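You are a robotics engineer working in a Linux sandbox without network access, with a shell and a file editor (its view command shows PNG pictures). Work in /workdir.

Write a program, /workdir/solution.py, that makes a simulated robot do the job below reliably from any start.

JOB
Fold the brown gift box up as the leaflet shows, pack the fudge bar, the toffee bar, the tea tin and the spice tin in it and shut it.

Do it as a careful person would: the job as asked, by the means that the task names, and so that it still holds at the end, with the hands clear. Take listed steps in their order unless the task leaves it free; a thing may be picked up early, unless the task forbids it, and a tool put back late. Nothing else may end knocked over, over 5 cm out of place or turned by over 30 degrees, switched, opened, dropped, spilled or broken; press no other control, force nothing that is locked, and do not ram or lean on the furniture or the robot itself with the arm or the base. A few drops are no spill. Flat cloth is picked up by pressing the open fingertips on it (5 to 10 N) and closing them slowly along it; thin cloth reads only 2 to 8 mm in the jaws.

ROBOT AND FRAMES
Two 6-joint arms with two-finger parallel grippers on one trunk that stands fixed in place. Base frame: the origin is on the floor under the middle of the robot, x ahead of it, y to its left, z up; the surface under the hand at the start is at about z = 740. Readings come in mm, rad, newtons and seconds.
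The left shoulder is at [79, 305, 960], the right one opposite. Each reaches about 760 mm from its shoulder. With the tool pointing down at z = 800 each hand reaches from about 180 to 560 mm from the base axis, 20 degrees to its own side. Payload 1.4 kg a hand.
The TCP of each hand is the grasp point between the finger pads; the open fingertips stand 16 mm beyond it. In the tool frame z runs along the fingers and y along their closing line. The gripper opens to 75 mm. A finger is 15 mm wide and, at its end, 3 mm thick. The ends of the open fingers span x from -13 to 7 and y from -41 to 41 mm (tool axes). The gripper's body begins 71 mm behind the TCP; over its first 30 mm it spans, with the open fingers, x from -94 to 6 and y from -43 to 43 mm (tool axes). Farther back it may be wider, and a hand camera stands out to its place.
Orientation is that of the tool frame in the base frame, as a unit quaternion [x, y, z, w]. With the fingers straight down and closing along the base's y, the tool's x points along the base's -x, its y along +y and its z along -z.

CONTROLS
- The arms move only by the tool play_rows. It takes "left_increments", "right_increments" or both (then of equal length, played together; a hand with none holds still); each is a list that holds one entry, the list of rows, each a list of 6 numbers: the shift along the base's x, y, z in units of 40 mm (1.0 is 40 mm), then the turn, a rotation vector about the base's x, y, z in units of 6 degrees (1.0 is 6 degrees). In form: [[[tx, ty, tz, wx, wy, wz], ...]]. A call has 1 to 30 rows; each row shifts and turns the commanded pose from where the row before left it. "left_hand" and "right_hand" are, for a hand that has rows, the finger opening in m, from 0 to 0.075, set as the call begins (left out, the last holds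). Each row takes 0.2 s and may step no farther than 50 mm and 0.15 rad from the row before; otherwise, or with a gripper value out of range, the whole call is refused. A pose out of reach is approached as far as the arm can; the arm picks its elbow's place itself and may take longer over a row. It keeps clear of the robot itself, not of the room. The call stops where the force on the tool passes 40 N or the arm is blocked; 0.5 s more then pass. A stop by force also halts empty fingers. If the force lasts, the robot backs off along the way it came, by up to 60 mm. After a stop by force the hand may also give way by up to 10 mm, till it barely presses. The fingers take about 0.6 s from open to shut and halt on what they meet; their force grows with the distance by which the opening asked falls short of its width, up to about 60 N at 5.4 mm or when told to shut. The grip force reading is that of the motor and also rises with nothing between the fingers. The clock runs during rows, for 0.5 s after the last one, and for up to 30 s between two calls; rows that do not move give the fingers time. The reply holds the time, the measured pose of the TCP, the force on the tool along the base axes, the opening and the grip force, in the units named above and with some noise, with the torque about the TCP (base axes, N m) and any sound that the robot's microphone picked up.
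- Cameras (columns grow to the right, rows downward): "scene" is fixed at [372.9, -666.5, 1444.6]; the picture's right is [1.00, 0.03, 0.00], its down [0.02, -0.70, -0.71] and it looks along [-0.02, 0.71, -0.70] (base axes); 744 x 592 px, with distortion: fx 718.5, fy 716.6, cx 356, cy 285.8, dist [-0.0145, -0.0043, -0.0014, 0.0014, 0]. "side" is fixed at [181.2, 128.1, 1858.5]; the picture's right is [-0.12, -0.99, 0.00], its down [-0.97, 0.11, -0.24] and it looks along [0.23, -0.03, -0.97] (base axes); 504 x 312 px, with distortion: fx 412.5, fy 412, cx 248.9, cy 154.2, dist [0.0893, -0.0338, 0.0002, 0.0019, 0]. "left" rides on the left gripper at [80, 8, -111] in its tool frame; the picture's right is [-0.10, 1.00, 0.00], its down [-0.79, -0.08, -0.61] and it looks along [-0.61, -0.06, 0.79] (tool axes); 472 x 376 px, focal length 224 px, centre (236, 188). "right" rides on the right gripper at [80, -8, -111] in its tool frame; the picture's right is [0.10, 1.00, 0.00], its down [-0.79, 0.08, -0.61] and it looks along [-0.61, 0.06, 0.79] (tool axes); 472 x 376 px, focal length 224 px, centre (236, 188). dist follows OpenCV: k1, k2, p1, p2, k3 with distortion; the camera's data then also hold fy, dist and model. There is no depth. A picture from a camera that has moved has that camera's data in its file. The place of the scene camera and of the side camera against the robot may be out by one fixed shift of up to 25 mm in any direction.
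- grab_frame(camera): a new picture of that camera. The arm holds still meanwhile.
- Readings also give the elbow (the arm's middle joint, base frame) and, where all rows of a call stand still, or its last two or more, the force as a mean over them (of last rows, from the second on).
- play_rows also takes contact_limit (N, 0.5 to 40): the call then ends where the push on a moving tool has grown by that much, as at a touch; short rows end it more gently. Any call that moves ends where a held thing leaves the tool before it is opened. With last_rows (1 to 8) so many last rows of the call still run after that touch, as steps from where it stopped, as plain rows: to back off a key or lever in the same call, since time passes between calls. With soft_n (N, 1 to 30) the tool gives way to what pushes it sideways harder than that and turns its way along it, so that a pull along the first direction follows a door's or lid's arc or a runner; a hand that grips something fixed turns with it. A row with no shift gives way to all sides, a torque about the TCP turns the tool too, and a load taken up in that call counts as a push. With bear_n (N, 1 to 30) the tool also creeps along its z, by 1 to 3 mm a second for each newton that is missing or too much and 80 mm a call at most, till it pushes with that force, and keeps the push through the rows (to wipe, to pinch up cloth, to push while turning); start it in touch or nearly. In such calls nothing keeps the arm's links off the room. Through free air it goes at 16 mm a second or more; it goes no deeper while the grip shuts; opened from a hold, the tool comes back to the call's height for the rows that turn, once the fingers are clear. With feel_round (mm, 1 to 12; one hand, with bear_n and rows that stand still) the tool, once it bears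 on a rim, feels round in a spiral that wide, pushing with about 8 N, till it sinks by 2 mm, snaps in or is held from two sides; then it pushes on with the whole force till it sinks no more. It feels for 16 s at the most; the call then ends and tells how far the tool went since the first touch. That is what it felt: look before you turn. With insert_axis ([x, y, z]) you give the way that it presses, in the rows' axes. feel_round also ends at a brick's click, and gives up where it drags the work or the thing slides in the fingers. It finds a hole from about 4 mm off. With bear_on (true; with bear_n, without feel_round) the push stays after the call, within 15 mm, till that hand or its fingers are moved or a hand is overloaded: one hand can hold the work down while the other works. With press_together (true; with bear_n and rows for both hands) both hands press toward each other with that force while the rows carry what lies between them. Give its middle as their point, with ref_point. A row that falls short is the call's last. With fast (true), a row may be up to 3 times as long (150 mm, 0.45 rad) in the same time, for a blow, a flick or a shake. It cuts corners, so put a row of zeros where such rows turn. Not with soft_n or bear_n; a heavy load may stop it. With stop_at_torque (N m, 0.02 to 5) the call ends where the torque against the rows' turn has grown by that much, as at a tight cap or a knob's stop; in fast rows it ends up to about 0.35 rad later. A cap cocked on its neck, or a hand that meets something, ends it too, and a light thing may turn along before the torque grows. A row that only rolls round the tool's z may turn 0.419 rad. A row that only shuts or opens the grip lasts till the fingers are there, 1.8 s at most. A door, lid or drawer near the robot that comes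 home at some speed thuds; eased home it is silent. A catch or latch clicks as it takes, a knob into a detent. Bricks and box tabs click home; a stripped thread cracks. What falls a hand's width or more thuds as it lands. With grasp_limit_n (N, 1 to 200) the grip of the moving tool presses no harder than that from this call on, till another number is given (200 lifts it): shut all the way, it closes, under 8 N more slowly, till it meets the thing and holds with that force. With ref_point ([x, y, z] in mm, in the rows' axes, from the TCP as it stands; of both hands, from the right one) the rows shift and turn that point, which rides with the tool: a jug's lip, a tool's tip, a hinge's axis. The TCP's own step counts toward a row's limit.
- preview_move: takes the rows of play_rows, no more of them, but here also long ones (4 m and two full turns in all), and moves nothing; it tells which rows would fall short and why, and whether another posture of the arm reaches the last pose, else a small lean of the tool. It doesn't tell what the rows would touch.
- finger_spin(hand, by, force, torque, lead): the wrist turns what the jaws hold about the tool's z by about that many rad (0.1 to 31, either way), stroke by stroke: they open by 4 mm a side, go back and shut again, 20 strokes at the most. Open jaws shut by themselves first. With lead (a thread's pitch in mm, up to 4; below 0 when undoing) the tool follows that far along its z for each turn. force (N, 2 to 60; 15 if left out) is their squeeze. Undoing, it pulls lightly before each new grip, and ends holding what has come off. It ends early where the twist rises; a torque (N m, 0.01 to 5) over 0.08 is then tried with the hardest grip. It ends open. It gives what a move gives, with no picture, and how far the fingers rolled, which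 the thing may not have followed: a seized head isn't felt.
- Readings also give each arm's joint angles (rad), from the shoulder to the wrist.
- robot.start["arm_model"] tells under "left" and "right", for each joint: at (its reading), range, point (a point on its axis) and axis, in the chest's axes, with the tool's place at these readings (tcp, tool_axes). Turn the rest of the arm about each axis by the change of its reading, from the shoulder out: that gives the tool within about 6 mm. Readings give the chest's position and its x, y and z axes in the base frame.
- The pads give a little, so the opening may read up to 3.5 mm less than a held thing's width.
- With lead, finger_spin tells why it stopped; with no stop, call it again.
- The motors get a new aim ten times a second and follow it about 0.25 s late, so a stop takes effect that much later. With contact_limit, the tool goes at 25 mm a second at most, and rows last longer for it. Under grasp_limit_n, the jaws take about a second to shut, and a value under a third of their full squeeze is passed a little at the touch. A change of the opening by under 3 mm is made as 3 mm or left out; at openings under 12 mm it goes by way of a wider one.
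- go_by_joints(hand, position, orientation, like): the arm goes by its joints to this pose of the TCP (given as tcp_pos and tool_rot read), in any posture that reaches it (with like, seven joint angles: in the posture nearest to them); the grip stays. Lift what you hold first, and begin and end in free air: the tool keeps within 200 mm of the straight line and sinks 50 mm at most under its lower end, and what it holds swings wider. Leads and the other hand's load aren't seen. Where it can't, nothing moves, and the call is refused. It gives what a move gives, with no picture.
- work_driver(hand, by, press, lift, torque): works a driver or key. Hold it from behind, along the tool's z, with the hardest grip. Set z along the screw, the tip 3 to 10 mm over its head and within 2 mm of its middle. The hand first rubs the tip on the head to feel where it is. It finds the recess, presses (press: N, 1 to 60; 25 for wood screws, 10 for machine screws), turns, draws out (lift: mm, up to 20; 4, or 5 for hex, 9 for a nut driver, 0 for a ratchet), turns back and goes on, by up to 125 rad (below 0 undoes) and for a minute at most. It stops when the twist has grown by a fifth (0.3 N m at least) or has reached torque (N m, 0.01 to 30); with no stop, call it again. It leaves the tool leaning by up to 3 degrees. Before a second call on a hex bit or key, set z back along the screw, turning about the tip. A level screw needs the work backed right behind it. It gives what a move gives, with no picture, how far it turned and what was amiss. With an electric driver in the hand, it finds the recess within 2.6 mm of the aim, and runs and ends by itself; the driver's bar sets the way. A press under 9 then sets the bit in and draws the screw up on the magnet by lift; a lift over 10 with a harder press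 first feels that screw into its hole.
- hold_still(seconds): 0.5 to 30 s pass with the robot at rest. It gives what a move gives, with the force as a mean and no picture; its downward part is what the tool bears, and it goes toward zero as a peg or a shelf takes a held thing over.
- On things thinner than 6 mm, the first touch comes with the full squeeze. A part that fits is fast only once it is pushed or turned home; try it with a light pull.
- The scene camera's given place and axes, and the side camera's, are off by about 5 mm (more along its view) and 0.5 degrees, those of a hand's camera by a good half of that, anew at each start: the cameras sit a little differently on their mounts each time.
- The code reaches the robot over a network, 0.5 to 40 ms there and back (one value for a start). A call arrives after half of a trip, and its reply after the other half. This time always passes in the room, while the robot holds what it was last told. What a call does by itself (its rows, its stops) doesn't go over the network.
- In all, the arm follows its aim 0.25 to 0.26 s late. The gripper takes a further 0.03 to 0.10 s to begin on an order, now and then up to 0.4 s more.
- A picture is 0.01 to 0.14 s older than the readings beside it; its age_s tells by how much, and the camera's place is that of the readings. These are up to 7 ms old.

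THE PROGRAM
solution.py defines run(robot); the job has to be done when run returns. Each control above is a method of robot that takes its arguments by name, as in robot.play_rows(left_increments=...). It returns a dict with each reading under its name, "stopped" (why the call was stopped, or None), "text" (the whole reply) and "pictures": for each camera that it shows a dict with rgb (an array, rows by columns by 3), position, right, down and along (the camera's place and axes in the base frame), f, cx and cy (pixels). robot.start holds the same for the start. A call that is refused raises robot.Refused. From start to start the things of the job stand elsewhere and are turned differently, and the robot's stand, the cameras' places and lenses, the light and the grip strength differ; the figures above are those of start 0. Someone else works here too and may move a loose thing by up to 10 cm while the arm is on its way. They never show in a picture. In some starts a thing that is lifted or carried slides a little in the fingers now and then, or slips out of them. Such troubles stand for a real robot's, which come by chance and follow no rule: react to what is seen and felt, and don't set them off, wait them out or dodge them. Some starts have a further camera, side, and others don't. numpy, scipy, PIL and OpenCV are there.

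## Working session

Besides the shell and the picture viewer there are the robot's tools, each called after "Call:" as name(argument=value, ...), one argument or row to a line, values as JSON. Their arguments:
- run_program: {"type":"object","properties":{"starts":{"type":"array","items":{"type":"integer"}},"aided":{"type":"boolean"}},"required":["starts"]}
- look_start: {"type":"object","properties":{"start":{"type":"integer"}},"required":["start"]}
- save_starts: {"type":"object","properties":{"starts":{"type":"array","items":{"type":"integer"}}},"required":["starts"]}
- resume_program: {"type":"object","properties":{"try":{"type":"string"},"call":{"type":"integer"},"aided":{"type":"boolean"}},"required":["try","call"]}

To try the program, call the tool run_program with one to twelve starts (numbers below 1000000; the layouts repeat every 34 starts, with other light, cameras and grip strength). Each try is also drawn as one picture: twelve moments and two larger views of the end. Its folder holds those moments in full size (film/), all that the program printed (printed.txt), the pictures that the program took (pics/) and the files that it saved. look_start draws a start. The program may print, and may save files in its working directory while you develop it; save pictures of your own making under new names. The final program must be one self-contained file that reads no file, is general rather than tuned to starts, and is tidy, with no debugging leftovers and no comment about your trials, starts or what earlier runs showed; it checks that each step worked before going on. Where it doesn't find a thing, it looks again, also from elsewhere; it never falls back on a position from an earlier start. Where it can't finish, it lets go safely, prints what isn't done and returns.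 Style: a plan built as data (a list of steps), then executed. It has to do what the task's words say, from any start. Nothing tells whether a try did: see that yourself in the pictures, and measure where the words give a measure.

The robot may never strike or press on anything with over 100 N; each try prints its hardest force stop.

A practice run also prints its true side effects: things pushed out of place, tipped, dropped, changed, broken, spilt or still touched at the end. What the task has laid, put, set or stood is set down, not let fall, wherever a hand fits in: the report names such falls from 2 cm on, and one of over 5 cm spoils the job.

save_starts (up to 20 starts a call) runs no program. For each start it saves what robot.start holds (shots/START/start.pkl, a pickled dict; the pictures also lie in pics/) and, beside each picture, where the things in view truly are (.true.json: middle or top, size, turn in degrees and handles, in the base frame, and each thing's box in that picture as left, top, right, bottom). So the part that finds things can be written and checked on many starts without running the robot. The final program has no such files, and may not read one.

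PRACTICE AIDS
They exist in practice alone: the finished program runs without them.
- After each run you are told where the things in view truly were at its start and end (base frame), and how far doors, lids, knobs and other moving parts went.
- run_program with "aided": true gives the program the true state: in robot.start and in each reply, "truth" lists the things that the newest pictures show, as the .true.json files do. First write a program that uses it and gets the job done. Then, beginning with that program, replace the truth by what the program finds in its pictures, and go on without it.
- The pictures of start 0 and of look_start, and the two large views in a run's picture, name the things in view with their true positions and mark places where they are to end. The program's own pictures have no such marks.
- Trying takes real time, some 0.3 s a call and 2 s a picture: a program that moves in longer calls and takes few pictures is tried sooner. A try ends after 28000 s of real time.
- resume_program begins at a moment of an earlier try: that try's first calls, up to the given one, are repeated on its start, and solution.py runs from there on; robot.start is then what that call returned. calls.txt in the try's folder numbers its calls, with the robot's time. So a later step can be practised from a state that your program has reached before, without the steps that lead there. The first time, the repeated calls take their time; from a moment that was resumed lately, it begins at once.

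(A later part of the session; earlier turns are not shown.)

```bash
cd /workdir && cat src/d_fold.py
```

```text
# ---------------------------------------------------------------- folding

ENDS = {'front': -1, 'lid': 1}
SIDE_HOLDS = [('lid', 35), ('front', -25), ('lid', 55), ('front', -55), ('lid', 0), ('front', 0)]
FRONT = ('front wall', 'wall top', 'inner wall')
FRONT_STATES = [(90, 90, 90), (52, 50, 42), (20, 40, 30), (45, 15, 5), (22, 0, 0)]
LID_UP, LID_DOWN = [(25, 0), (46, 20), (48, 46), (70, 40)], [(88, 68), (88, 80), (88, 91)]
BLANK_MIDDLE, BLANK_RADIUS = 70, 170
NEAREST_STAND = 360
Pin = namedtuple('Pin', 'y tilt lean')


def ray(angle):
    return np.array([cos(angle), 0, sin(angle)])


def spring_back(angle):
    """The angle that a crease keeps after it has been folded so far."""
    return 0.585 * (angle - 12)


def width_of(panel):
    return (np.subtract(PANELS[panel].outline, PANELS[panel].crease) @ PANELS[panel].out).max()


def on_lid(back, lid, along):
    """A point on the outside of the lid, in the axes of the back crease."""
    return UP * CARD / 2 + 51 * ray(back) + along * ray(back + lid) + 4 * ray(back + lid - 90)


def bends(panel, *angles):
    return [{panel: angle} for angle in angles]


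def lid_states(pairs):
    return [{'back wall': back, 'lid': lid} for back, lid in pairs]


class Folding:
    """The hand work on the card. The 'front' hand works at the front wall's end of the box, the 'lid' hand at the other."""

    def site(self, origin, out, along):
        """Axes on the table at a place of the blank."""
        return self.box @ frame(np.array([[*out, 0], [*along, 0], UP]).T, (*origin, 0))

    def crease(self, panel, hand=None, at=0):
        """Axes on a crease: x outward over the panel, y along the crease toward the hand's camera."""
        (x, y), out = PANELS[panel].crease, PANELS[panel].out
        return self.site((x, at), out, (0, ENDS[hand])) if out[0] else self.site((at, y), out, (-1, 0))

    def stand(self, x, aside=100):
        """The pose in which the box lies across in front of the robot, with the middle of its floor at x."""
        return frame(np.diag([1, self.mirror, 1]), (x, -self.mirror * aside, TABLE))

    def rim(self):
        return place_each((self.box @ panel_poses(self.angles))[RIM_PANEL], RIM)

    def lifted(self, goal, share=1.0):
        """Where a goal on the flat lid is while the folded back wall holds the lid in the air."""
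        crease = self.crease('back wall')
        along = max(0, place(inverse(crease) @ goal.pose, TIP)[0])
        return Way(frame(origin=crease[:3, :3] @ (ray(share * self.angles['back wall']) - ray(0)) * along) @ goal.pose)

    def rocking(self, goal):
        """The arc down to a goal, along which the fingers rock a raised lid onto the table and the tray into the air."""
        count = 12 if norm(gap(goal.pose, self.lifted(goal).pose)[0]) > 5 else 1
        return [self.lifted(goal, share) for share in np.linspace(0, 1, count)[::-1]]

    def rock_back(self, arm):
        """Lets the lid rise under the fingers, which eases the tray down onto its floor."""
        if self.angles['back wall']:
            self.hands.move(arm, self.rocking(arm.goal)[::-1], rest=1)
        self.angles['floor'] = 0

    def travel(self, arm, goal, grip=None):
        self.hands.travel(arm, goal, max(70, self.rim()[:, 2].max() - TABLE + 25), grip)

    def park(self, *arms):
        for arm in arms:
            goal = way(on_table(330, arm.side * 320, 90 - 70 * arm.side), (0, 0, 190), lean=20)
            shift, spin = gap(arm.goal.pose, goal.pose)
            if norm(shift) > 45 or norm(spin) > 0.3:
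                self.hands.travel(arm, goal, 190, grip=75)

    def approach(self, arm, goal, grip):
        """Goes to a goal that is given in terms of the box's place, until the box is seen to be still there."""
        for _ in range(3):
            aim = goal()
            self.travel(arm, arm.nearest(aim), grip)
            self.look(arm, pinned=self.other(arm).goal.wrench.any())
            if norm(gap(aim.pose, goal().pose)[0]) < 20:
                return
        raise Trouble('the box does not stay put')

    def pry(self, arm, crease, width, strokes, load):
        """Raises the edge of a flat panel: one fingertip pins the card, the other bites the edge and rolls up.

        Gives the narrowest opening that the jaws came to.
        """
        move, foot, openings = self.hands.move, width - 69, [75]

        def stance(roll, opening=75, press=0, brace=0, share=0.0):
            return way(crease, (foot, 0, CARD), roll, 0, opening / 2, (-brace, 0, -press), opening * share)

        def stroke(first, roll, bite):
            share = 0.12 if first else 0.02
            move(arm, stance(first, 75, load, 1, share), grip=75, swing=6)
            move(arm, [stance(first, 75, load, 2, share), stance(first, 69, load, bite / 2, share)], grip=0, grasp_limit_n=bite, rest=1)
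            for angle in range(8, roll + 1, 8):
                goal = stance(angle, arm.width - 2, load, bite / 2)
                if arm.width > 45 and arm.margin([goal]) > 3:
                    move(arm, goal, swing=2.7)
            openings.append(arm.width)
            move(arm, stance(np.degrees(np.arcsin(crease[:3, 0] @ arm.goal.pose[:3, 2])), 70, load, 2), grip=70)

        move(arm, self.rocking(way(crease, (width - 32, 0, 15))), step=15)
        move(arm, stance(-2.5), step=6)
        with suppress(Trouble):
            for first, (roll, bite) in zip((-2.5, 0), strokes):
                stroke(first, roll, bite)
        move(arm, stance(0), swing=6, grip=75)
        self.rock_back(arm)
        return min(openings)

    def pinch(self, panel, hand, at, lean=0):
        """Shuts the jaws on a raised panel, which stands it up between them; gives the hand's way for each angle of the fold.

        On a shallow panel the fingers point a little inward, so that its edge does not slip off the outer one.
        """
        arm, move, shallow = self.arm(hand), self.hands.move, self.angles[panel] < 35
        edge = width_of(panel) * cos(self.angles[panel])
        middle, end = (edge - 26, 8) if shallow else (0.6 * edge, 0)

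        def astride(tilt, height=0, share=1.0):
            low = 4 + 7 * sin(lean) - 30 * sin(share * tilt)
            return way(self.crease(panel, hand, at), (end + share * (middle - end), 0, low + height), share * tilt, lean)

        tilt = next((t for t in range(-10 if shallow else 0, 0, 2) if arm.margin([astride(t, 20), astride(t)]) > 6), 0)
        self.approach(arm, lambda: self.lifted(astride(0, 60)), 75)
        move(arm, [*self.rocking(astride(0, 20))[:-1], astride(tilt, 20), astride(tilt, 5)])
        move(arm, astride(tilt))
        move(arm, [astride(tilt, 0, share) for share in (1, 1, 0.8, 0.4, 0)], grip=0, rest=2)
        crease = self.crease(panel, hand, at)
        for _ in range(2):
            if arm.width > 3.5:
                move(arm, way(crease, (end, 0, arm.tip(crease)[2]), lean=lean, force=(0, 0, -2)))
        require(0.8 < arm.width < 5, f'the {panel} is not between the fingers')
        move(arm, way(crease, (0, 0, arm.tip(crease)[2]), lean=lean, force=(0, 0, -4)))
        reach, self.angles[panel] = arm.tip(crease)[2], max(self.angles[panel], spring_back(90))
        return lambda by, press=4: way(self.crease(panel, hand, at), reach * ray(by) + UP * 2 * (press == 0), by - 90, lean,
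                                       force=(0, 0, -press))

    def choose_hold(self, panel, holds):
        """The first hand and place along a panel's crease that are well within reach; draws the box nearer if there are none."""
        def margin(hold):
            arm, crease = self.arm(hold[0]), self.crease(panel, *hold)
            goals = [way(crease, (25, 0, 20)), way(crease, (0, 0, 4))]
            if self.angles[panel] < 15:
                goals += [way(crease, (-18, 0, CARD), roll, 0, 37 - roll / 3, (-roll / 5, 0, -22)) for roll in (-3, 24)]
            return min(arm.margin(goals), (80 + arm.side * crease[1, 3]) / 4, 7)

        for _ in range(4):
            if max(map(margin, holds)) > 3:
                return max(holds, key=margin)
            self.draw_near()
        raise Trouble(f'the {panel} is out of reach')

    def draw_near(self):
        """Slides and turns the box some way toward where it is worked on, with fingertips that press on its floor or lid."""
        options = []
        for arm, y, lean in product(self.hands.arms, (-35, 25, 170, 235), (10, 30, 50)):
            spot = place(self.box, (0, y, 0))
            site, shift = on_table(*spot[:2], heading(spot - arm.base) + 90), place(self.stand(400), (0, y, 0)) - spot
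            toward, length = unit(shift) @ site[:3, :3], np.clip(norm(shift), 20, 110)
            stages = ((0, 25, 0, 0), (0, 5, 0, 0), (0, 5, 0, 7), (10, 5, 4.5, 7), (length, 5, 4.5, 7), (length, 5, 0, 0), (length, 30, 0, 0))
            path = [way(site, toward * far + UP * height, lean=lean, force=toward * pull - UP * press) for far, height, pull, press in stages]
            if arm.margin(path, 0) > 4:
                options.append((norm(shift) - lean - norm(spot - arm.base) / 4, arm, path, y, unit(shift) * (length - 15)))
        require(options, 'the box is out of reach')
        _, arm, path, y, shift = max(options, key=lambda option: option[0])
        self.park(self.other(arm))
        self.travel(arm, path[0], 0)
        self.hands.move(arm, path[1:], step=8)
        lever, spot = self.box[:3, 1] * (y - BLANK_MIDDLE), frame(origin=(0, y, 0))
        swing = np.degrees(np.cross(lever, shift)[2] / (lever @ lever + BLANK_RADIUS ** 2))
        self.box = nudged(self.box @ spot, (*shift[:2], swing)) @ inverse(spot)
        self.travel(arm, arm.nearest(Way(frame(origin=UP * 80) @ path[-1].pose)))
        self.look(arm)

    def drag(self, arm, hold, goal):
        start, path = self.box, []
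        for share in np.linspace(0, 1, 5):
            self.box = between(start, goal, share)
            path.append(hold())
        self.hands.move(arm, path, step=15, swing=4)

    def grip_tray(self, at):
        """Takes the locked tray by the top of its near side, above the sweets; gives the hand's way for each tilt of the tray."""
        arm = self.arm('front')

        def held(angle, press=3, height=34):
            crease = self.crease('back wall')
            grip = way(self.crease('near side', 'front', at), (0, 0, height), lean=lean, force=(0, 0, -press))
            return Way(crease @ frame(turn((0, 1, 0), angle)) @ inverse(crease) @ grip.pose, grip.wrench)

        for lean in 50, 35, 20, 5:
            if arm.margin([held(0), held(0, 0, 70)], 40) > 3:
                break
        self.park(self.other(arm))
        self.approach(arm, lambda: held(0, 0, 75), 40)
        self.hands.move(arm, held(0, 0))
        self.hands.move(arm, grip=0, rest=3)
        require(0.8 < arm.width < 5, 'the near side is not between the fingers')
        return held

    def shift_box(self, x, aside=100):
        """Slides the box back to where it is worked on, if it has left that place."""
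        shift, spin = gap(self.box, self.stand(x, aside))
        if abs(shift[0]) < 14 and abs(shift[1]) < 25 and np.degrees(norm(spin)) < 5:
            return
        if self.angles['inner wall'] == 90:
            hand, at, held = 'front', -20, self.grip_tray(-20)
            self.drag(self.arm(hand), lambda: held(0, 0), self.stand(x, aside))
        else:
            hand, at = self.choose_hold('near side', SIDE_HOLDS[1:])
            self.park(self.other(self.arm(hand)))
            bent = self.pinch('near side', hand, at)
            self.drag(self.arm(hand), lambda: bent(90, 0), self.stand(x, aside))
        self.hands.move(self.arm(hand), grip=40, rest=2)
        self.inspect(hand, at)

    def gauge(self, panel, hand, at, steep):
        """Measures how far a panel stands up: from above if it may be steep, from further in if it is shallow."""
        arm = self.arm(hand)
        self.park(self.other(arm))
        self.travel(arm, arm.nearest(self.lifted(way(self.crease(panel, hand, at), (-35 if steep else -135, 0, 85)))), 75)
        self.look(arm, [bends(panel, 15, 45, 65) if steep else bends(panel, 4, 20)])
        if steep and self.angles[panel] < 38:
            self.gauge(panel, hand, at, False)

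    def fold_panel(self, panel, holds, angle, folded_at, left_at):
        """Pries a panel up, folds it so far over that it stays up, and slides the box to where it is needed next."""
        if self.doubts:
            self.gauge(panel, *self.choose_hold(panel, holds), True)
        self.doubts = [bends(panel, 4, 20, 45, 65)]
        for attempt in range(6):
            if self.angles['near side'] > 35 and self.box[0, 3] < NEAREST_STAND:
                self.shift_box(378)
            hand, at = self.choose_hold(panel, holds)
            arm, width = self.arm(hand), width_of(panel)
            self.park(self.other(arm))
            if self.angles[panel] > 17 - attempt:
                break
            self.approach(arm, lambda: self.lifted(way(self.crease(panel, hand, at), (width - 32, 0, 60))), 75)
            strokes = [(16, 12), (32, 10)] if self.angles[panel] < 7 else [(40, 10)]
            narrowest = self.pry(arm, self.crease(panel, hand, at), width, strokes, 25 if attempt else 22)
            self.gauge(panel, hand, at, narrowest < 44)
        bent = self.pinch(panel, hand, at)
        self.drag(arm, lambda: bent(90, 0), self.stand(folded_at))
        angle = next((by for by in range(angle, 90, -3) if arm.margin([bent(90), bent(by)], 0) > 3), 90)
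        self.hands.move(arm, [bent(by) for by in np.linspace(90, angle, 6)], swing=6, rest=1)
        path, self.angles[panel] = [bent(by) for by in np.linspace(angle, 90, 4)], spring_back(angle)
        self.box = self.stand(left_at)
        self.hands.move(arm, [*path, bent(90, 0)], swing=7, step=15)
        self.hands.move(arm, grip=40, rest=2)
        self.rock_back(arm)
        self.gauge(panel, hand, at, True)
        require(self.angles[panel] > min(spring_back(angle) - 18, 45), f'the {panel} does not stay up')

    def stand_back(self, hand, y):
        self.travel(self.arm(hand), way(self.site((0, y + 170 * ENDS[hand]), (1, 0), (0, ENDS[hand])), (0, 0, 90), lean=25))

    def pin(self, hand, y, tilt, lean):
        """Lets the other hand pin the card to the table, with shut fingers that lean away from this hand."""
        arm, site = self.other(self.arm(hand)), self.site((0, y), (0, ENDS[hand]), (-1, 0))
        self.stand_back(hand, y)
        self.travel(arm, self.lifted(way(site, (0, 0, 25), tilt, lean)), 0)
        pressing = way(site, (0, 0, 5), tilt, lean, force=(0, 0, -16))
        self.hands.move(arm, [*self.rocking(pressing), pressing], step=8)
        self.angles['floor'] = 90 * (y > PANELS['floor'].crease[1])

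    def press_over(self, panel, hand, at, angle, push, lean):
        """Presses a raised panel over with the fingertips, harder and harder, until it has reached an angle."""
        arm, width, rest = self.arm(hand), width_of(panel), self.angles[panel]
        radius, corner = width - 12, np.array([3, 0, CARD / 2 + 7 * sin(lean)])
        self.approach(arm, lambda: way(self.crease(panel, hand, at), (width * cos(rest) + 18, 0, 75), lean=lean), 0)
        crease = self.crease(panel, hand, at)

        def against(by, force=0.0):
            return way(crease, radius * ray(by) + CARD / 2 * ray(by - 90) + corner, lean=lean, force=ray(by + 88) * force)

        def reached():
            return heading((arm.tip(crease) - corner)[::2]) % 360 + 2

        self.hands.move(arm, way(crease, (width * cos(rest) + 18, 0, radius * sin(rest)), lean=lean))
        self.hands.move(arm, [against(by, np.clip((by - rest) / 90, 0, 0.55) * push) for by in (min(rest, 80), 85, 100, 115, 130)]
                        + [against(138, push)], step=10)
        for force in push * np.arange(4, 9) / 3:
            before = reached()
            self.hands.move(arm, against(min(angle, before + 6), force), rest=1)
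            if before > angle - 4:
                break
        self.angles[panel] = spring_back(min(angle, reached()))
        self.hands.move(arm, [against(by) for by in (135, 110, 80)], step=15)

    def sweep_ear(self, ear, hand):
        """Sweeps an ear round its crease, well past square. It is pushed low and far out, so that the side stays put."""
        arm, side, end = self.arm(hand), PANELS[PANELS[ear].parent].out[0], ENDS[hand]
        rest, wall = min(0, self.angles[ear]), self.angles[PANELS[ear].parent]
        more = 1.2 * (ear == 'far back ear') + 1.2 * (self.angles[ear] > 45)

        def hinge():
            return self.site((side * 85, end * 75.8), (-side, 0), (0, end))

        def sweep(angle, tilt, push=0.0):
            radius, inward, height = (np.interp(angle, (0, 40, 90, 140), v) for v in ((45, 46, 43, 40), (0, 2, 0, -3), (18, 20, 23, 23)))
            point = (radius * sin(angle) + inward - 5 * cos(angle), radius * cos(angle) + np.interp(angle, (0, 30), (3, 7)), height)
            return way(hinge(), point, np.interp(angle, (50, 130), (tilt, 0)), 36, force=(push * cos(angle), -push * sin(angle), 0))

        def outside(tilt, height=18):
            return way(hinge(), (58 * sin(rest) - 40 * cos(wall) - 18, 58 * cos(rest) - 9, height), tilt * (side < 0), 36)

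        tilt = next((t for t in range(20, 0, -4) if arm.margin([outside(t), sweep(0, t)], 0) > 4), 0)
        self.approach(arm, lambda: outside(tilt, 72), 0)
        self.hands.move(arm, arm.nearest(outside(tilt)), step=15)
        self.hands.move(arm, [sweep(166 * share, tilt, 0.5 + 1.4 * share + more * share ** 3) for share in np.linspace(0, 1, 8)],
                        step=18, rest=1)
        self.hands.move(arm, [sweep(angle, 0) for angle in range(135, 59, -25)], step=20)
        self.angles[ear] = spring_back(162)

    def square_up(self, panels, hand, pin, at, stroke, *details):
        """Works on some panels, while the other hand pins the card, until they are seen to stay about square."""
        edges = [PANELS[panel].parent for panel in panels if panel.endswith('ear')] + list(panels)
        self.inspect(hand, at, edges=edges)
        for least in 82, 82, 80:
            slack = [panel for panel in panels if self.angles[panel] < least]
            if slack:
                self.shift_box(390)
                self.pin(hand, *pin)
                for panel in slack:
                    stroke(self, panel, hand, *details)
                if self.angles['floor']:
                    self.stand_back(hand, pin.y)
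                    self.rock_back(self.other(self.arm(hand)))
                self.inspect(hand, at, edges=edges)
        require(min(self.angles[panel] for panel in panels) > 65, 'a panel does not stay folded')

    def straighten(self, side):
        """Pinches a side, which the work on its ears has pushed outward, upright again."""
        arm = self.arm('front')
        self.shift_box(390)
        self.park(self.other(arm))
        self.hands.move(arm, self.pinch(side, 'front', -25)(94), rest=1)
        self.hands.move(arm, grip=40, rest=2)
        self.inspect('front', -75, edges=[side])
        require(self.angles[side] > 72, f'the {side} does not stay up')

    def start_front(self):
        """Tips the box onto its front wall, which the table then bends up far enough for a finger to get under it."""
        arm = self.arm('front')
        self.shift_box(390)
        self.park(self.other(arm))
        held, crease = self.pinch('near side', 'front', -25, -5)(88, 3), self.crease('front wall')
        path = [Way(crease @ frame(turn((0, 1, 0), angle)) @ inverse(crease) @ held.pose, held.wrench) for angle in range(0, 61, 15)]
        self.hands.move(arm, path, swing=7.5, rest=1)
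        self.hands.move(arm, path[-2::-1], swing=7.5)
        self.hands.move(arm, grip=40, rest=2)
        self.angles['front wall'] = 20
        self.inspect('front', -170, [bends('front wall', 5, 25)])
        require(self.angles['front wall'] > 11, 'the front wall does not stay up')

    def roll_front(self):
        """Scoops the front wall up and rolls the inner wall over the ears, with the other finger behind the front wall."""
        arm, move, crease = self.arm('front'), self.hands.move, self.crease('front wall')
        wall, bend = self.angles['front wall'], np.clip(self.angles['wall top'] + self.angles['inner wall'], 0, 125)

        def scoop(angle):
            return way(crease, 88 * ray(angle), np.interp(angle, (40, 80), (-45, -30)), force=ray(angle + 90) * min(2, angle / 25))

        def over(wall, bend, push, clear=CARD / 2):
            point = 52.4 * ray(wall) + 6.7 * ray(wall + min(bend, 100)) + 35 * ray(wall + bend) + clear * ray(wall + bend - 90)
            return way(crease, point, np.interp(bend, (100, 150), (-30, 0)), shift=25, force=ray(wall + bend + 90) * push)

        if wall + bend < 62:
            self.travel(arm, way(crease, (125, 0, 60), -45), 0)
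            move(arm, way(crease, (112, 0, 14), -45))
            move(arm, [scoop(angle) for angle in range(10, 71, 20)] + [way(crease, (28, 0, 68), -30)], step=14)
            move(arm, grip=50, rest=1)
        else:
            self.travel(arm, over(wall, bend, 0, 20), 50)
            move(arm, [over(angle, bend, 1.5) for angle in np.linspace(wall, 85, 4)], step=8)
        move(arm, over(90, bend, 2.5))
        move(arm, [over(90, by, 4.5 + by / 100) for by in np.linspace(bend, 150, 7)[1:]], step=6, swing=4)

    def seat_tabs(self):
        """Squeezes the inner wall against the front wall, low down, and slides its tabs down into their slots."""
        arm, holder, move, crease = self.arm('front'), self.arm('lid'), self.hands.move, self.crease('front wall')
        pinning = holder.goal
        for tilt, widest in (-4, 11), (-8, 12), (0, 14), (-8, 14):
            if not holder.goal.wrench.any():
                move(holder, pinning)
            move(arm, [way(crease, (-9, 0, 18)), way(crease, (-9, 0, 10))], grip=28, step=6)
            move(arm, way(crease, (-5, 0, 17), tilt), grip=0, step=3, rest=2)
            if 5 < arm.width < widest:
                with suppress(Trouble):
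                    move(arm, grip=0, grasp_limit_n=11, rest=3)
                    move(arm, way(crease, (-4, 0, 15), 4, force=(6, 0, 0)), swing=2, rest=1)
                    move(arm, way(crease, (-4, 0, 10), 4, force=(6, 0, -22)), step=0.5, rest=2)
                    move(arm, way(crease, (-4, 0, 8), 2))
            if self.has_clicked():
                break
        move(arm, way(crease, (-6, 0, 8)), grip=24 if self.has_clicked() else 75)
        move(arm, [way(crease, (-6, 0, 70)), way(crease, (25, 0, 100))], step=15)

    def has_clicked(self):
        return 'click' in self.hands.heard

    def looks_rolled_in(self, y):
        self.inspect('front', y, self.doubts)
        return self.angles['front wall'] > 78 and sum(self.angles[panel] for panel in FRONT) > 235

    def press_front(self):
        """Presses on the top of the front wall and gives its height."""
        arm, top = self.arm('front'), self.site((0, -73), (1, 0), (0, -1))
        self.hands.move(arm, way(top, (0, 0, 68)))
        self.hands.move(arm, [way(top, (0, 0, 54), force=(0, 0, -press)) for press in (0, 24)], step=5, rest=2)
        height = arm.tip(top)[2]
        self.hands.move(arm, [way(top, (0, 0, 54)), way(top, (0, 0, 80))])
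        return height

    def lock_front(self):
        if self.doubts and not self.has_clicked() and self.looks_rolled_in(-180) and self.looks_rolled_in(-110):
            self.press_front()
            self.inspect('front', -180, self.doubts)
        if not self.has_clicked():
            self.doubts = [[dict(zip(FRONT, state)) for state in FRONT_STATES]]
            self.shift_box(390)
            self.pin('front', 5, 30, 15)
            self.roll_front()
            self.seat_tabs()
            require(self.has_clicked(), 'the tabs have not clicked home')
        self.doubts = []
        self.angles.update(dict.fromkeys([*FRONT, 'near side', 'far side', 'near front ear', 'far front ear'], 90))
        self.inspect('front', -110)
        require(abs(self.press_front() - 53) < 9, 'the front wall is not pressed home')

    def gauge_lid(self, guesses):
        """Measures the back wall and the open lid from in front, where the hand does not hide them."""
        arm = self.arm('front')
        self.hands.travel(arm, arm.nearest(way(self.crease('back wall'), (-195, 0, 110), 45)))
        self.look(arm, guesses)
        self.inspect('front', -40)

    def raise_back(self):
        """Tips the tray onto its back wall, which the table thus folds up, and sets it down again.

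        An ear that hinders the back wall levers the front wall's tabs up, so these are then pressed home again.
        """
        arm, move = self.arm('front'), self.hands.move
        self.doubts = [bends('back wall', 5, 20, 35, 50)]
        self.shift_box(388)
        held = self.grip_tray(20)

        def tipped(angle, press):
            self.box = self.stand(385, 100 + 1.7 * angle)
            return held(angle, press)

        move(arm, [tipped(angle, np.interp(angle, (33, 88), (-2, 3))) for angle in range(0, 89, 11)], swing=7, rest=4)
        move(arm, [tipped(angle, 1) for angle in range(77, -1, -11)], swing=7)
        self.box, self.angles['back wall'] = self.stand(385), 32
        move(arm, held(0, 0))
        move(arm, grip=40, rest=2)
        self.inspect('front', -20, self.doubts)
        self.gauge_lid(self.doubts)
        if self.angles['back wall'] < 27:
            self.press_front()
        require(self.angles['back wall'] > 20, 'the back wall does not stay up')

    def swing_lid(self):
        """Pushes the lid up and over with one finger; the other one ends behind the back wall, as a brace."""
        arm, holder, move = self.arm('lid'), self.arm('front'), self.hands.move
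        crease, rest = self.crease('back wall'), self.angles['back wall']

        def behind(back, lid, along, tilt, torque=170):
            return way(crease, on_lid(back, lid, along), tilt, shift=35, force=ray(back + lid + 100) * torque / along)

        corner = on_lid(rest, self.angles['lid'], 148)
        self.hands.travel(holder, way(crease, (-150, 0, 70), 55), height=90, grip=0)
        move(holder, [way(crease, (-150, 0, 52), 55, force=(0, 0, -press)) for press in (0, 12)], step=8)
        self.hands.travel(arm, way(crease, corner + (35, 0, -22), -20, shift=35), height=corner[2] + 75, grip=70)
        path = [behind(back, 0, 126, np.interp(back, (50, 90), (-30, -45)), 130) for back in range(90, int(rest) + 15, -15)]
        path += [way(crease, corner + (-8, 0, -22), -20, shift=35)]
        move(arm, path[::-1] + [behind(90, lid, along, -45) for lid, along in ((10, 80), (22, 52), (36, 50), (50, 50))], step=18)
        move(holder, [Way(holder.goal.pose), way(crease, (-175, 0, 70), 55), way(crease, (-195, 0, 110), 45)])
        move(arm, behind(90, 65, 50, -45), step=5, rest=1)
        self.angles.update({'back wall': 90, 'lid': 65})
        self.look(holder, [bends('lid', 42, 62) + lid_states(LID_UP[:2])], pinned=True)
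        if self.angles['lid'] < 28:
            self.angles['back wall'] = rest
            raise Trouble('the lid has slipped off the finger')
        if self.angles['lid'] < 52:
            move(arm, [behind(90, 30, 50, -45, 0), way(crease, (140, 0, 90), -30, shift=35)], step=15)
            self.angles.update({'back wall': 46, 'lid': 20})
            raise Trouble('a wing does not go in')

    def tuck_flap(self):
        """Straddles the lid's corner, so that one finger steers the flap in behind the front wall, and presses the lid home."""
        arm, brace, move, crease = self.arm('front'), self.arm('lid'), self.hands.move, self.crease('back wall')
        lid, self.angles['flap'] = self.angles['lid'], 90

        def fork(lid, inward, push=0, press=0, rise=0):
            return way(crease, on_lid(90, lid, 148 - inward) + UP * (rise - 3), 22, shift=-18.5, force=(push, 0, -press))

        def behind(lid, press):
            return way(crease, on_lid(90, lid, 52), -36, shift=35, force=(0, 0, -press))

        move(arm, [fork(lid, -35, rise=35), fork(lid, 15, rise=35)], grip=37)
        move(arm, [fork(lid, 15), fork(65, 15, 0, 1), fork(66, 32, 5, 1.5)], step=6, rest=1)
        move(arm, fork(79, 30, 4, 3), step=6, rest=1)
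        move(brace, behind(82, 6))
        move(arm, [fork(79, 22), fork(79, 5, rise=35)], step=10)
        move(brace, behind(90, 14), rest=1)
        move(arm, way(crease, (-135, 0, 85), 30), grip=0)
        move(arm, [way(crease, (-132, 0, 56), 30, force=(0, 0, -press)) for press in (2, 18)], step=8, rest=2)
        move(arm, [way(crease, (-132, 0, height), 30) for height in (56, 120)])
        move(brace, [behind(90, 0), Way(frame(origin=UP * 70) @ behind(90, 0).pose)])
        self.angles['lid'] = 90

    def is_shut(self):
        """Measures the lid, which is down if it hides the sweets. Its green print could pass for the tea tin."""
        arm = self.overlook('front', -40)
        picture = self.picture(arm)
        shown = [self.holds(found.site) for name in SWEETS if name != 'tea tin' for found in sight_sweet(picture, SWEETS[name])]
        if self.angles['flap'] == 90 and not any(shown):
            self.look(arm, [lid_states(LID_DOWN)])
            return self.angles['back wall'] + self.angles['lid'] > 170
        self.gauge_lid([lid_states(LID_UP if self.angles['lid'] else LID_UP[:1])])
        return False

    def shut_lid(self):
        if not self.is_shut():
            self.shift_box(385, 30)
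            self.swing_lid()
            self.tuck_flap()
            require(self.is_shut(), 'the lid does not stay shut')
```

```bash
cd /workdir && cat src/c_look.py src/f_job.py; cat runs/085_start275/printed.txt; cat runs/085_start281/printed.txt; ls runs/085_start275 runs/085_start275/pics | head -100
```

```text
# ---------------------------------------------------------------- looking

FLAT = dict.fromkeys(PANELS, 0.0)
Shot = namedtuple('Shot', 'picture joints on_tool')
FINGERTIPS = [(4.7, -40, 14.8), (4.7, 39.6, 14.8)]
SWAYING = {'near side': 15, 'far side': 15, 'back wall': 0}
LOOKOUTS = [(330, 450, 10), (330, 170, 10), (320, 130, -12), (320, 380, -12), (430, 330, 25)]


def is_sound(match):
    return match.seen > max(35, match.missed)


def line_up(picture, box):
    """Corrects a camera's pose by the flat blank in its picture."""
    starts = [nudged(box, (x, y, 0)) for x, y in ((0, 0), *product((-16, 16), repeat=2))]
    match = max((match_box([picture], start, FLAT, box_play=(0, 0)) for start in starts), key=merit)
    picture.pose = box @ inverse(match.box) @ match.camera


def sight_fingertips(pictures):
    """The pixels of the tips of the open fingers, which are dark and stay put in all pictures of their hand's camera."""
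    value, tips = np.median([picture.value for picture in pictures], 0), []
    for left in 140, 235:
        window = cv2.resize(value[135:195, left:left + 95], None, fx=4, fy=4, interpolation=cv2.INTER_CUBIC)
        _, patches, sizes, _ = cv2.connectedComponentsWithStats(np.uint8(window < np.percentile(window, (3, 50)).mean()))
        tips.append(np.argwhere(patches == 1 + sizes[1:, 4].argmax())[:500].mean(0)[::-1] / 4 + (left, 135) - 0.375)
    return np.array(tips)


def fit_arms(shots, box):
    """Sets the arms' errors so that they explain their cameras' views of the blank; gives its place and the worst misfit."""
    play, views = np.diag(np.repeat([0.7, 0.2], 3) ** 2), {}
    for arm in shots:
        matches = [(shot, match_box([shot.picture], box, FLAT, box_play=(0, 0))) for shot in shots[arm]]
        views[arm] = [(shot, inverse(match.camera @ FOCUS) @ box, np.linalg.inv(np.linalg.cholesky(match.spread[3:, 3:] / 4 + play)))
                      for shot, match in matches if match.seen > max(40, 1.5 * match.missed)]
        require(len(views[arm]) > 1, f'the {arm.name} camera does not make out the blank')
    tips = {arm: sight_fingertips([shot.picture for shot in shots[arm]]) for arm in shots}

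    def misfits(arm, blank):
        shot = shots[arm][0]
        parts = [2 * np.ravel(shot.picture.pixels(place(inverse(shot.on_tool @ arm.mount), FINGERTIPS)) - tips[arm])]
        for shot, to_camera, whiten in views[arm]:
            shift, spin = gap(np.eye(4), to_camera @ inverse(blank) @ arm.true_pose(shot.joints) @ shot.on_tool @ arm.mount @ FOCUS)
            parts.append(whiten @ np.r_[shift, np.degrees(spin)])
        return np.concatenate(parts)

    def errors(values):
        for arm, own in zip(shots, np.split(values[3:], 2)):
            arm.assume(own)
        misfit = np.concatenate([misfits(arm, nudged(box, values)) for arm in shots])
        return np.r_[values[3:], np.sign(misfit) * 2 * np.log1p(misfit ** 2 / 4) ** 0.5]

    values = least_squares(errors, np.zeros(3 + 2 * len(ERROR_SPREAD)), ftol=1e-4, max_nfev=30).x
    errors(values)
    return nudged(box, values), max(np.median(abs(misfits(arm, nudged(box, values)))) + (len(views[arm]) < 4) for arm in shots)


class Looking:
    """Finds and follows the box and the sweets."""

    def picture(self, arm=None):
        """A new picture by an arm's camera, or else by the scene camera."""
        camera = arm.name if arm else 'scene'
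        picture = Picture(self.robot.grab_frame(camera=camera)['pictures'][camera])
        if arm:
            picture.pose = arm.pose @ inverse(arm.read) @ picture.given @ arm.mount
        if self.scene is not None:
            picture.pose, picture.play = (picture.pose, (0.7, 0.25)) if arm else (self.scene, (2.5, 0.1))
        return picture

    def pictures_around(self, arms):
        """Pictures of the whole table, one by one, from more and more places."""
        yield self.picture()
        for arm in arms:
            self.park(self.other(arm))
            for x, y, lean in LOOKOUTS:
                self.hands.travel(arm, arm.nearest(way(on_table(x, arm.side * y, 90), (0, 0, 195), lean=lean)), 195, grip=0)
                yield self.picture(arm)
            self.park(arm)

    def find_blank(self):
        self.scene = None
        self.park(*self.hands.arms)
        for picture in self.pictures_around(self.hands.arms):
            places = (search_box(picture, on_table(450, y, 0), FLAT, range(0, 360, 5), 170) for y in (-170, 0, 170))
            match = max((match_box([picture], box, FLAT, reaches=(9, 6, 4, 4)) for box in places), key=merit)
            if match.seen > max(70, 1.5 * match.missed):
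                self.mirror = np.sign(match.box[1, 1])
                self.box = match.box @ np.diag([self.mirror, 1, 1, 1])
                return
        raise Trouble('the flat box is not in sight')

    def viewpoints(self, arm, count=7):
        """Postures, as unlike as can be, in which an arm keeps to its own side and its camera sees much of the blank."""
        toward, rim, options = -arm.side * heading(place(self.box, (0, 60, 0)) - arm.base), self.rim()[::4], []
        picture = Picture(self.robot.start['pictures'][arm.name])
        for joints in np.radians(self.dice.uniform((toward - 30, 0, 40, -10, 55, -100), (toward + 30, 65, 130, 82, 125, 100), (4000, 6))):
            pose = arm.chain(joints)[0]
            x, y, z = place(pose, [TIP, (-44, 0, -130), (80, 0, -111)]).T
            in_front = ((150 < x) & (x < 560) & (y * arm.side > -70)).all()
            if in_front and 90 < z[0] - TABLE < 170 and pose[2, 2] < -0.7 and arm.room(joints) > 5:
                picture.pose = pose @ arm.camera
                pixels = picture.project(rim)
                clear = picture.shows(pixels, 15) & (pixels[:, 1] < np.maximum(150, 80 + abs(pixels[:, 0] - 236)))
                options.append((clear @ norm(rim - picture.pose[:3, 3]) ** -0.5, joints))
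        require(len(options) > count, f'the {arm.name} camera cannot get a view of the blank')
        good = [joints for _, joints in sorted(options, key=lambda option: -option[0])[:max(count, len(options) // 3)]]
        chosen = good[:1]
        while len(chosen) < count:
            chosen.append(max(good, key=lambda joints: norm((joints - chosen) * (1, 1, 1, 1, 1.5, 0.6)).min()))
        return sorted(chosen, key=lambda joints: joints[5] * arm.side)

    def circle_blank(self, arm):
        shots = []
        for joints in self.viewpoints(arm):
            self.hands.travel(arm, Way(arm.true_pose(joints)), 70, grip=75)
            picture = self.picture(arm)
            picture.play = (15, 3)
            line_up(picture, self.box)
            shots.append(Shot(picture, arm.joints, inverse(arm.read) @ picture.given))
        self.park(arm)
        return shots

    def calibrate(self):
        """Finds the flat blank and uses it as a gauge for the errors of the arms' readings and of the cameras' poses."""
        self.find_blank()
        self.park(*self.hands.arms)
        before, shots = self.picture(), {arm: self.circle_blank(arm) for arm in self.hands.arms}
        for _ in range(3):
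            self.box, misfit = fit_arms(shots, self.box)
            for arm in shots:
                arm.pose, arm.goal = arm.true_pose(arm.joints), Way(arm.true_pose(arm.aim))
                for picture, joints, on_tool in shots[arm]:
                    picture.pose, picture.play = arm.true_pose(joints) @ on_tool @ arm.mount, (6, 1.5)
        line_up(before, self.box)
        first, after = match_box([before], self.box, FLAT, box_play=(0, 0), reaches=(9, 6, 4, 4)), self.picture()
        after.pose, after.play = first.camera, (0, 0)
        again = match_box([after], self.box, FLAT, box_play=(0, 0), reaches=(4,))
        require(misfit < 1.5 and again.seen > 0.7 * first.seen - 10, 'the views of the blank do not agree')
        self.scene = first.camera if is_sound(first) else before.given

    def look(self, arm, guesses=(), edges=(), pinned=False):
        """Updates the box's place from an arm's camera and the scene camera.

        Each guess is a list of ways in which some panels may be bent; the one that fits best is taken and refined.
        The panels named as edges are measured by their cut edges. A pinned box that the hands hide is taken to have stayed put.
        """
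        pictures, angles = [self.picture(arm), self.picture()], dict(self.angles)
        swaying = [panel for panel, least in SWAYING.items() if least < abs(angles[panel]) != 90]

        def best_fit(boxes):
            by_scene = match_box(pictures[1:], self.box, angles, swaying).box
            fits = [match_box(pictures, box, angles, swaying, reaches=(6, 4, 4)) for box in (self.box, by_scene)]
            fits += [match_box(pictures, box, angles, swaying) for box in boxes]
            return max(fits, key=lambda fit: merit(fit) - min(35, 0.3 * norm(gap(self.box, fit.box)[0]) ** 2))

        match = best_fit([self.box])
        if match.seen < 2 * match.missed + 20:
            places = [search_box(picture, self.box, angles, range(-40, 41, 5), radius) for picture in pictures for radius in (50, 140)]
            match = best_fit([self.box, *places])
        if edges:
            angles['back wall'] = match.angles['back wall']
        for panel in edges:
            angles[panel] = sight_cut_edge(pictures[0], match.box, angles, panel) + 0.01
        for bends in guesses:
            best = max((match_box(pictures, match.box, {**angles, **bend}, sorted({*bend, *swaying}), (3, 1), (14, 9, 6, 4), 4)
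                        for bend in bends), key=merit)
            angles.update({panel: best.angles[panel] for panel in bends[0]})
        if guesses or edges:
            match = best_fit([self.box, match.box])
        require(pinned or is_sound(match), 'the box does not look as it should')
        self.box, self.angles = match.box if is_sound(match) else self.box, angles

    def overlook(self, hand, y):
        """Brings a hand over the box's middle line, from where raised panels stand out against the table."""
        arm = self.arm(hand)
        self.park(self.other(arm))
        self.hands.travel(arm, arm.nearest(self.lifted(way(self.site((0, y), (1, 0), (0, ENDS[hand])), (0, 0, 110)))), 100, grip=0)
        return arm

    def inspect(self, hand, y, guesses=(), edges=()):
        self.look(self.overlook(hand, y), guesses, edges)

    def spot_sweets(self, picture, names):
        """Notes where a picture shows some sweets; gives the others. A poor fit counts only near a sweet's last known place."""
        def counts(name, site, misfit):
            return misfit < 3 or name in self.sweets and norm(gap(self.sweets[name], site)[0]) < 130

        sites = {name: [found.site for found in sight_sweet(picture, SWEETS[name]) if counts(name, *found)] for name in names}
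        self.sweets.update({name: found[0] for name, found in sites.items() if found})
        return [name for name in names if not sites[name]]

    def find_sweets(self, names=SWEETS):
        """Looks around until some sweets are plainly seen; failing that, takes the best fit in all those pictures."""
        known, pictures = [self.sweets[name][1, 3] for name in names if name in self.sweets], []
        for picture in self.pictures_around(sorted(self.hands.arms, key=lambda arm: -arm.side * sum(known))):
            pictures.append(picture)
            names = self.spot_sweets(picture, names)
            if not names:
                return
        for name in names:
            sightings = [found for picture in pictures for found in sight_sweet(picture, SWEETS[name])]
            require(sightings, f'the {name} is not in sight')
            self.sweets[name] = min(sightings, key=lambda found: found.misfit).site


# ---------------------------------------------------------------- the job

class Job(Looking, Folding, Packing):
    def __init__(self, robot):
        self.robot, self.hands = robot, Hands(robot)
        self.box, self.mirror, self.angles, self.sweets = None, 1, dict(FLAT), {}
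        self.scene, self.put_back, self.doubts, self.dice = None, None, [], np.random.default_rng(0)

    def arm(self, hand):
        return self.hands.arms[int(ENDS[hand] * self.mirror < 0)]

    def other(self, arm):
        return self.hands.arms[arm.side > 0]

    def let_go(self):
        """Sets down what is held, eases off and draws both hands away."""
        if self.put_back and self.put_back[0].width > 15:
            with suppress(Trouble):
                self.hands.travel(*self.put_back)
        self.put_back, self.angles['floor'] = None, 0
        for arm in self.arm('front'), self.arm('lid'):
            with suppress(Trouble):
                here = arm.pose
                self.hands.move(arm, Way(here), grip=75 if arm.width > 0.8 else None, rest=2)
                self.hands.move(arm, arm.nearest(Way(here @ frame(origin=(0, 0, -60)))), step=12)
        for arm in self.arm('front'), self.arm('lid'):
            with suppress(Trouble):
                self.park(arm)

    def take_stock(self):
        """Finds everything anew after a mishap."""
        if self.scene is not None:
            self.spot_sweets(self.picture(), [name for name in self.sweets if not self.is_packed(name)])
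            with suppress(Trouble):
                self.inspect('front', -60, self.doubts)

    def execute(self, step):
        self.doubts = []
        for attempt in range(ATTEMPTS):
            try:
                if attempt:
                    self.take_stock()
                step.action(self, *step.details)
                return True
            except (Trouble, self.robot.Refused, ValueError, IndexError, cv2.error) as trouble:
                print(f'{step.title}: {trouble}')
                self.let_go()
        return False


Step = namedtuple('Step', 'title action details', defaults=[()])
ATTEMPTS = 6
PLAN = [
    Step('find the box', Job.calibrate),
    Step('find the sweets', Job.find_sweets),
    Step('make room', Job.clear_way),
    Step('fold the near side up', Job.fold_panel, ('near side', SIDE_HOLDS, 120, 375, 380)),
    Step('fold the far side up', Job.fold_panel, ('far side', [('front', -20), ('front', -50)], 140, 370, 390)),
    Step('square the sides', Job.square_up, (('far side', 'near side'), 'front', Pin(55, 25, 20), -75, Job.press_over, -30, 160, 9, 30)),
    Step('fold the front ears in', Job.square_up, (('far front ear', 'near front ear'), 'front', Pin(55, 25, 20), -75, Job.sweep_ear)),
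    Step('fold the back ears in', Job.square_up, (('far back ear', 'near back ear'), 'lid', Pin(-10, 30, 15), 75, Job.sweep_ear)),
    Step('straighten the far side', Job.straighten, ('far side',)),
    Step('start the front wall', Job.start_front),
    Step('lock the front wall', Job.lock_front),
    Step('fold the back wall up', Job.raise_back),
    Step('fold the near wing', Job.fold_panel, ('near wing', [('lid', 218)], 120, 385, 385)),
    Step('fold the far wing', Job.fold_panel, ('far wing', [('lid', 218)], 120, 385, 388)),
    Step('fold the flap', Job.fold_panel, ('flap', [('lid', 0)], 135, 385, 388)),
    Step('square the wings', Job.square_up, (('far wing', 'near wing'), 'lid', Pin(145, 30, 0), 240, Job.press_over, 222, 172, 6, 20)),
    Step('slide the box to where both hands reach it', Job.shift_box, (385, 30)),
    *[Step(f'pack the {name}', Job.pack, (name,)) for name in SWEETS],
    Step('leave room for the flap', Job.clear_flap),
    Step('shut the lid', Job.shut_lid),
]


def run(robot):
    job = Job(robot)
    for number, step in enumerate(PLAN):
        if not job.execute(step):
            print('Not done:', ', '.join(step.title for step in PLAN[number:]))
            return
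    job.let_go()
    print('The box is folded, packed and shut.')
fold the near wing: the box does not look as it should
fold the near wing: the box does not look as it should
fold the near wing: the box does not look as it should
fold the near wing: the box does not look as it should
fold the near wing: the box does not look as it should
fold the near wing: the box does not look as it should
Not done: fold the near wing, fold the far wing, fold the flap, square the wings, slide the box to where both hands reach it, pack the fudge bar, pack the toffee bar, pack the tea tin, pack the spice tin, leave room for the flap, shut the lid
fold the near side up: the left hand was held up
shut the lid: the lid does not stay shut
shut the lid: the lid has slipped off the finger
shut the lid: the lid has slipped off the finger
shut the lid: the lid has slipped off the finger
shut the lid: the lid does not stay shut
shut the lid: the lid does not stay shut
Not done: shut the lid
runs/085_start275:
calls.txt
film
film.png
pics
printed.txt
solution.py

runs/085_start275/pics:
000_left.json
000_left.png
000_right.json
000_right.png
000_scene.json
000_scene.png
000_side.json
000_side.png
004_scene.json
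004_scene.png
005_scene.json
005_scene.png
007_left.json
007_left.png
010_left.json
010_left.png
012_left.json
012_left.png
015_left.json
015_left.png
017_left.json
017_left.png
020_left.json
020_left.png
022_left.json
022_left.png
028_right.json
028_right.png
030_right.json
030_right.png
033_right.json
033_right.png
035_right.json
035_right.png
038_right.json
038_right.png
040_right.json
040_right.png
043_right.json
043_right.png
045_scene.json
045_scene.png
046_scene.json
046_scene.png
048_left.json
048_left.png
051_left.json
051_left.png
053_left.json
053_left.png
055_left.json
055_left.png
058_left.json
058_left.png
062_right.json
062_right.png
064_right.json
064_right.png
066_right.json
066_right.png
069_right.json
069_right.png
071_right.json
071_right.png
074_scene.json
074_scene.png
076_left.json
076_left.png
078_left.json
078_left.png
089_left.json
089_left.png
093_right.json
093_right.png
095_right.json
095_right.png
105_right.json
105_right.png
108_right.json
108_right.png
109_scene.json
109_scene.png
127_right.json
127_right.png
128_scene.json
128_scene.png
130_right.json
130_right.png
131_scene.json
131_scene.png
143_right.json
```

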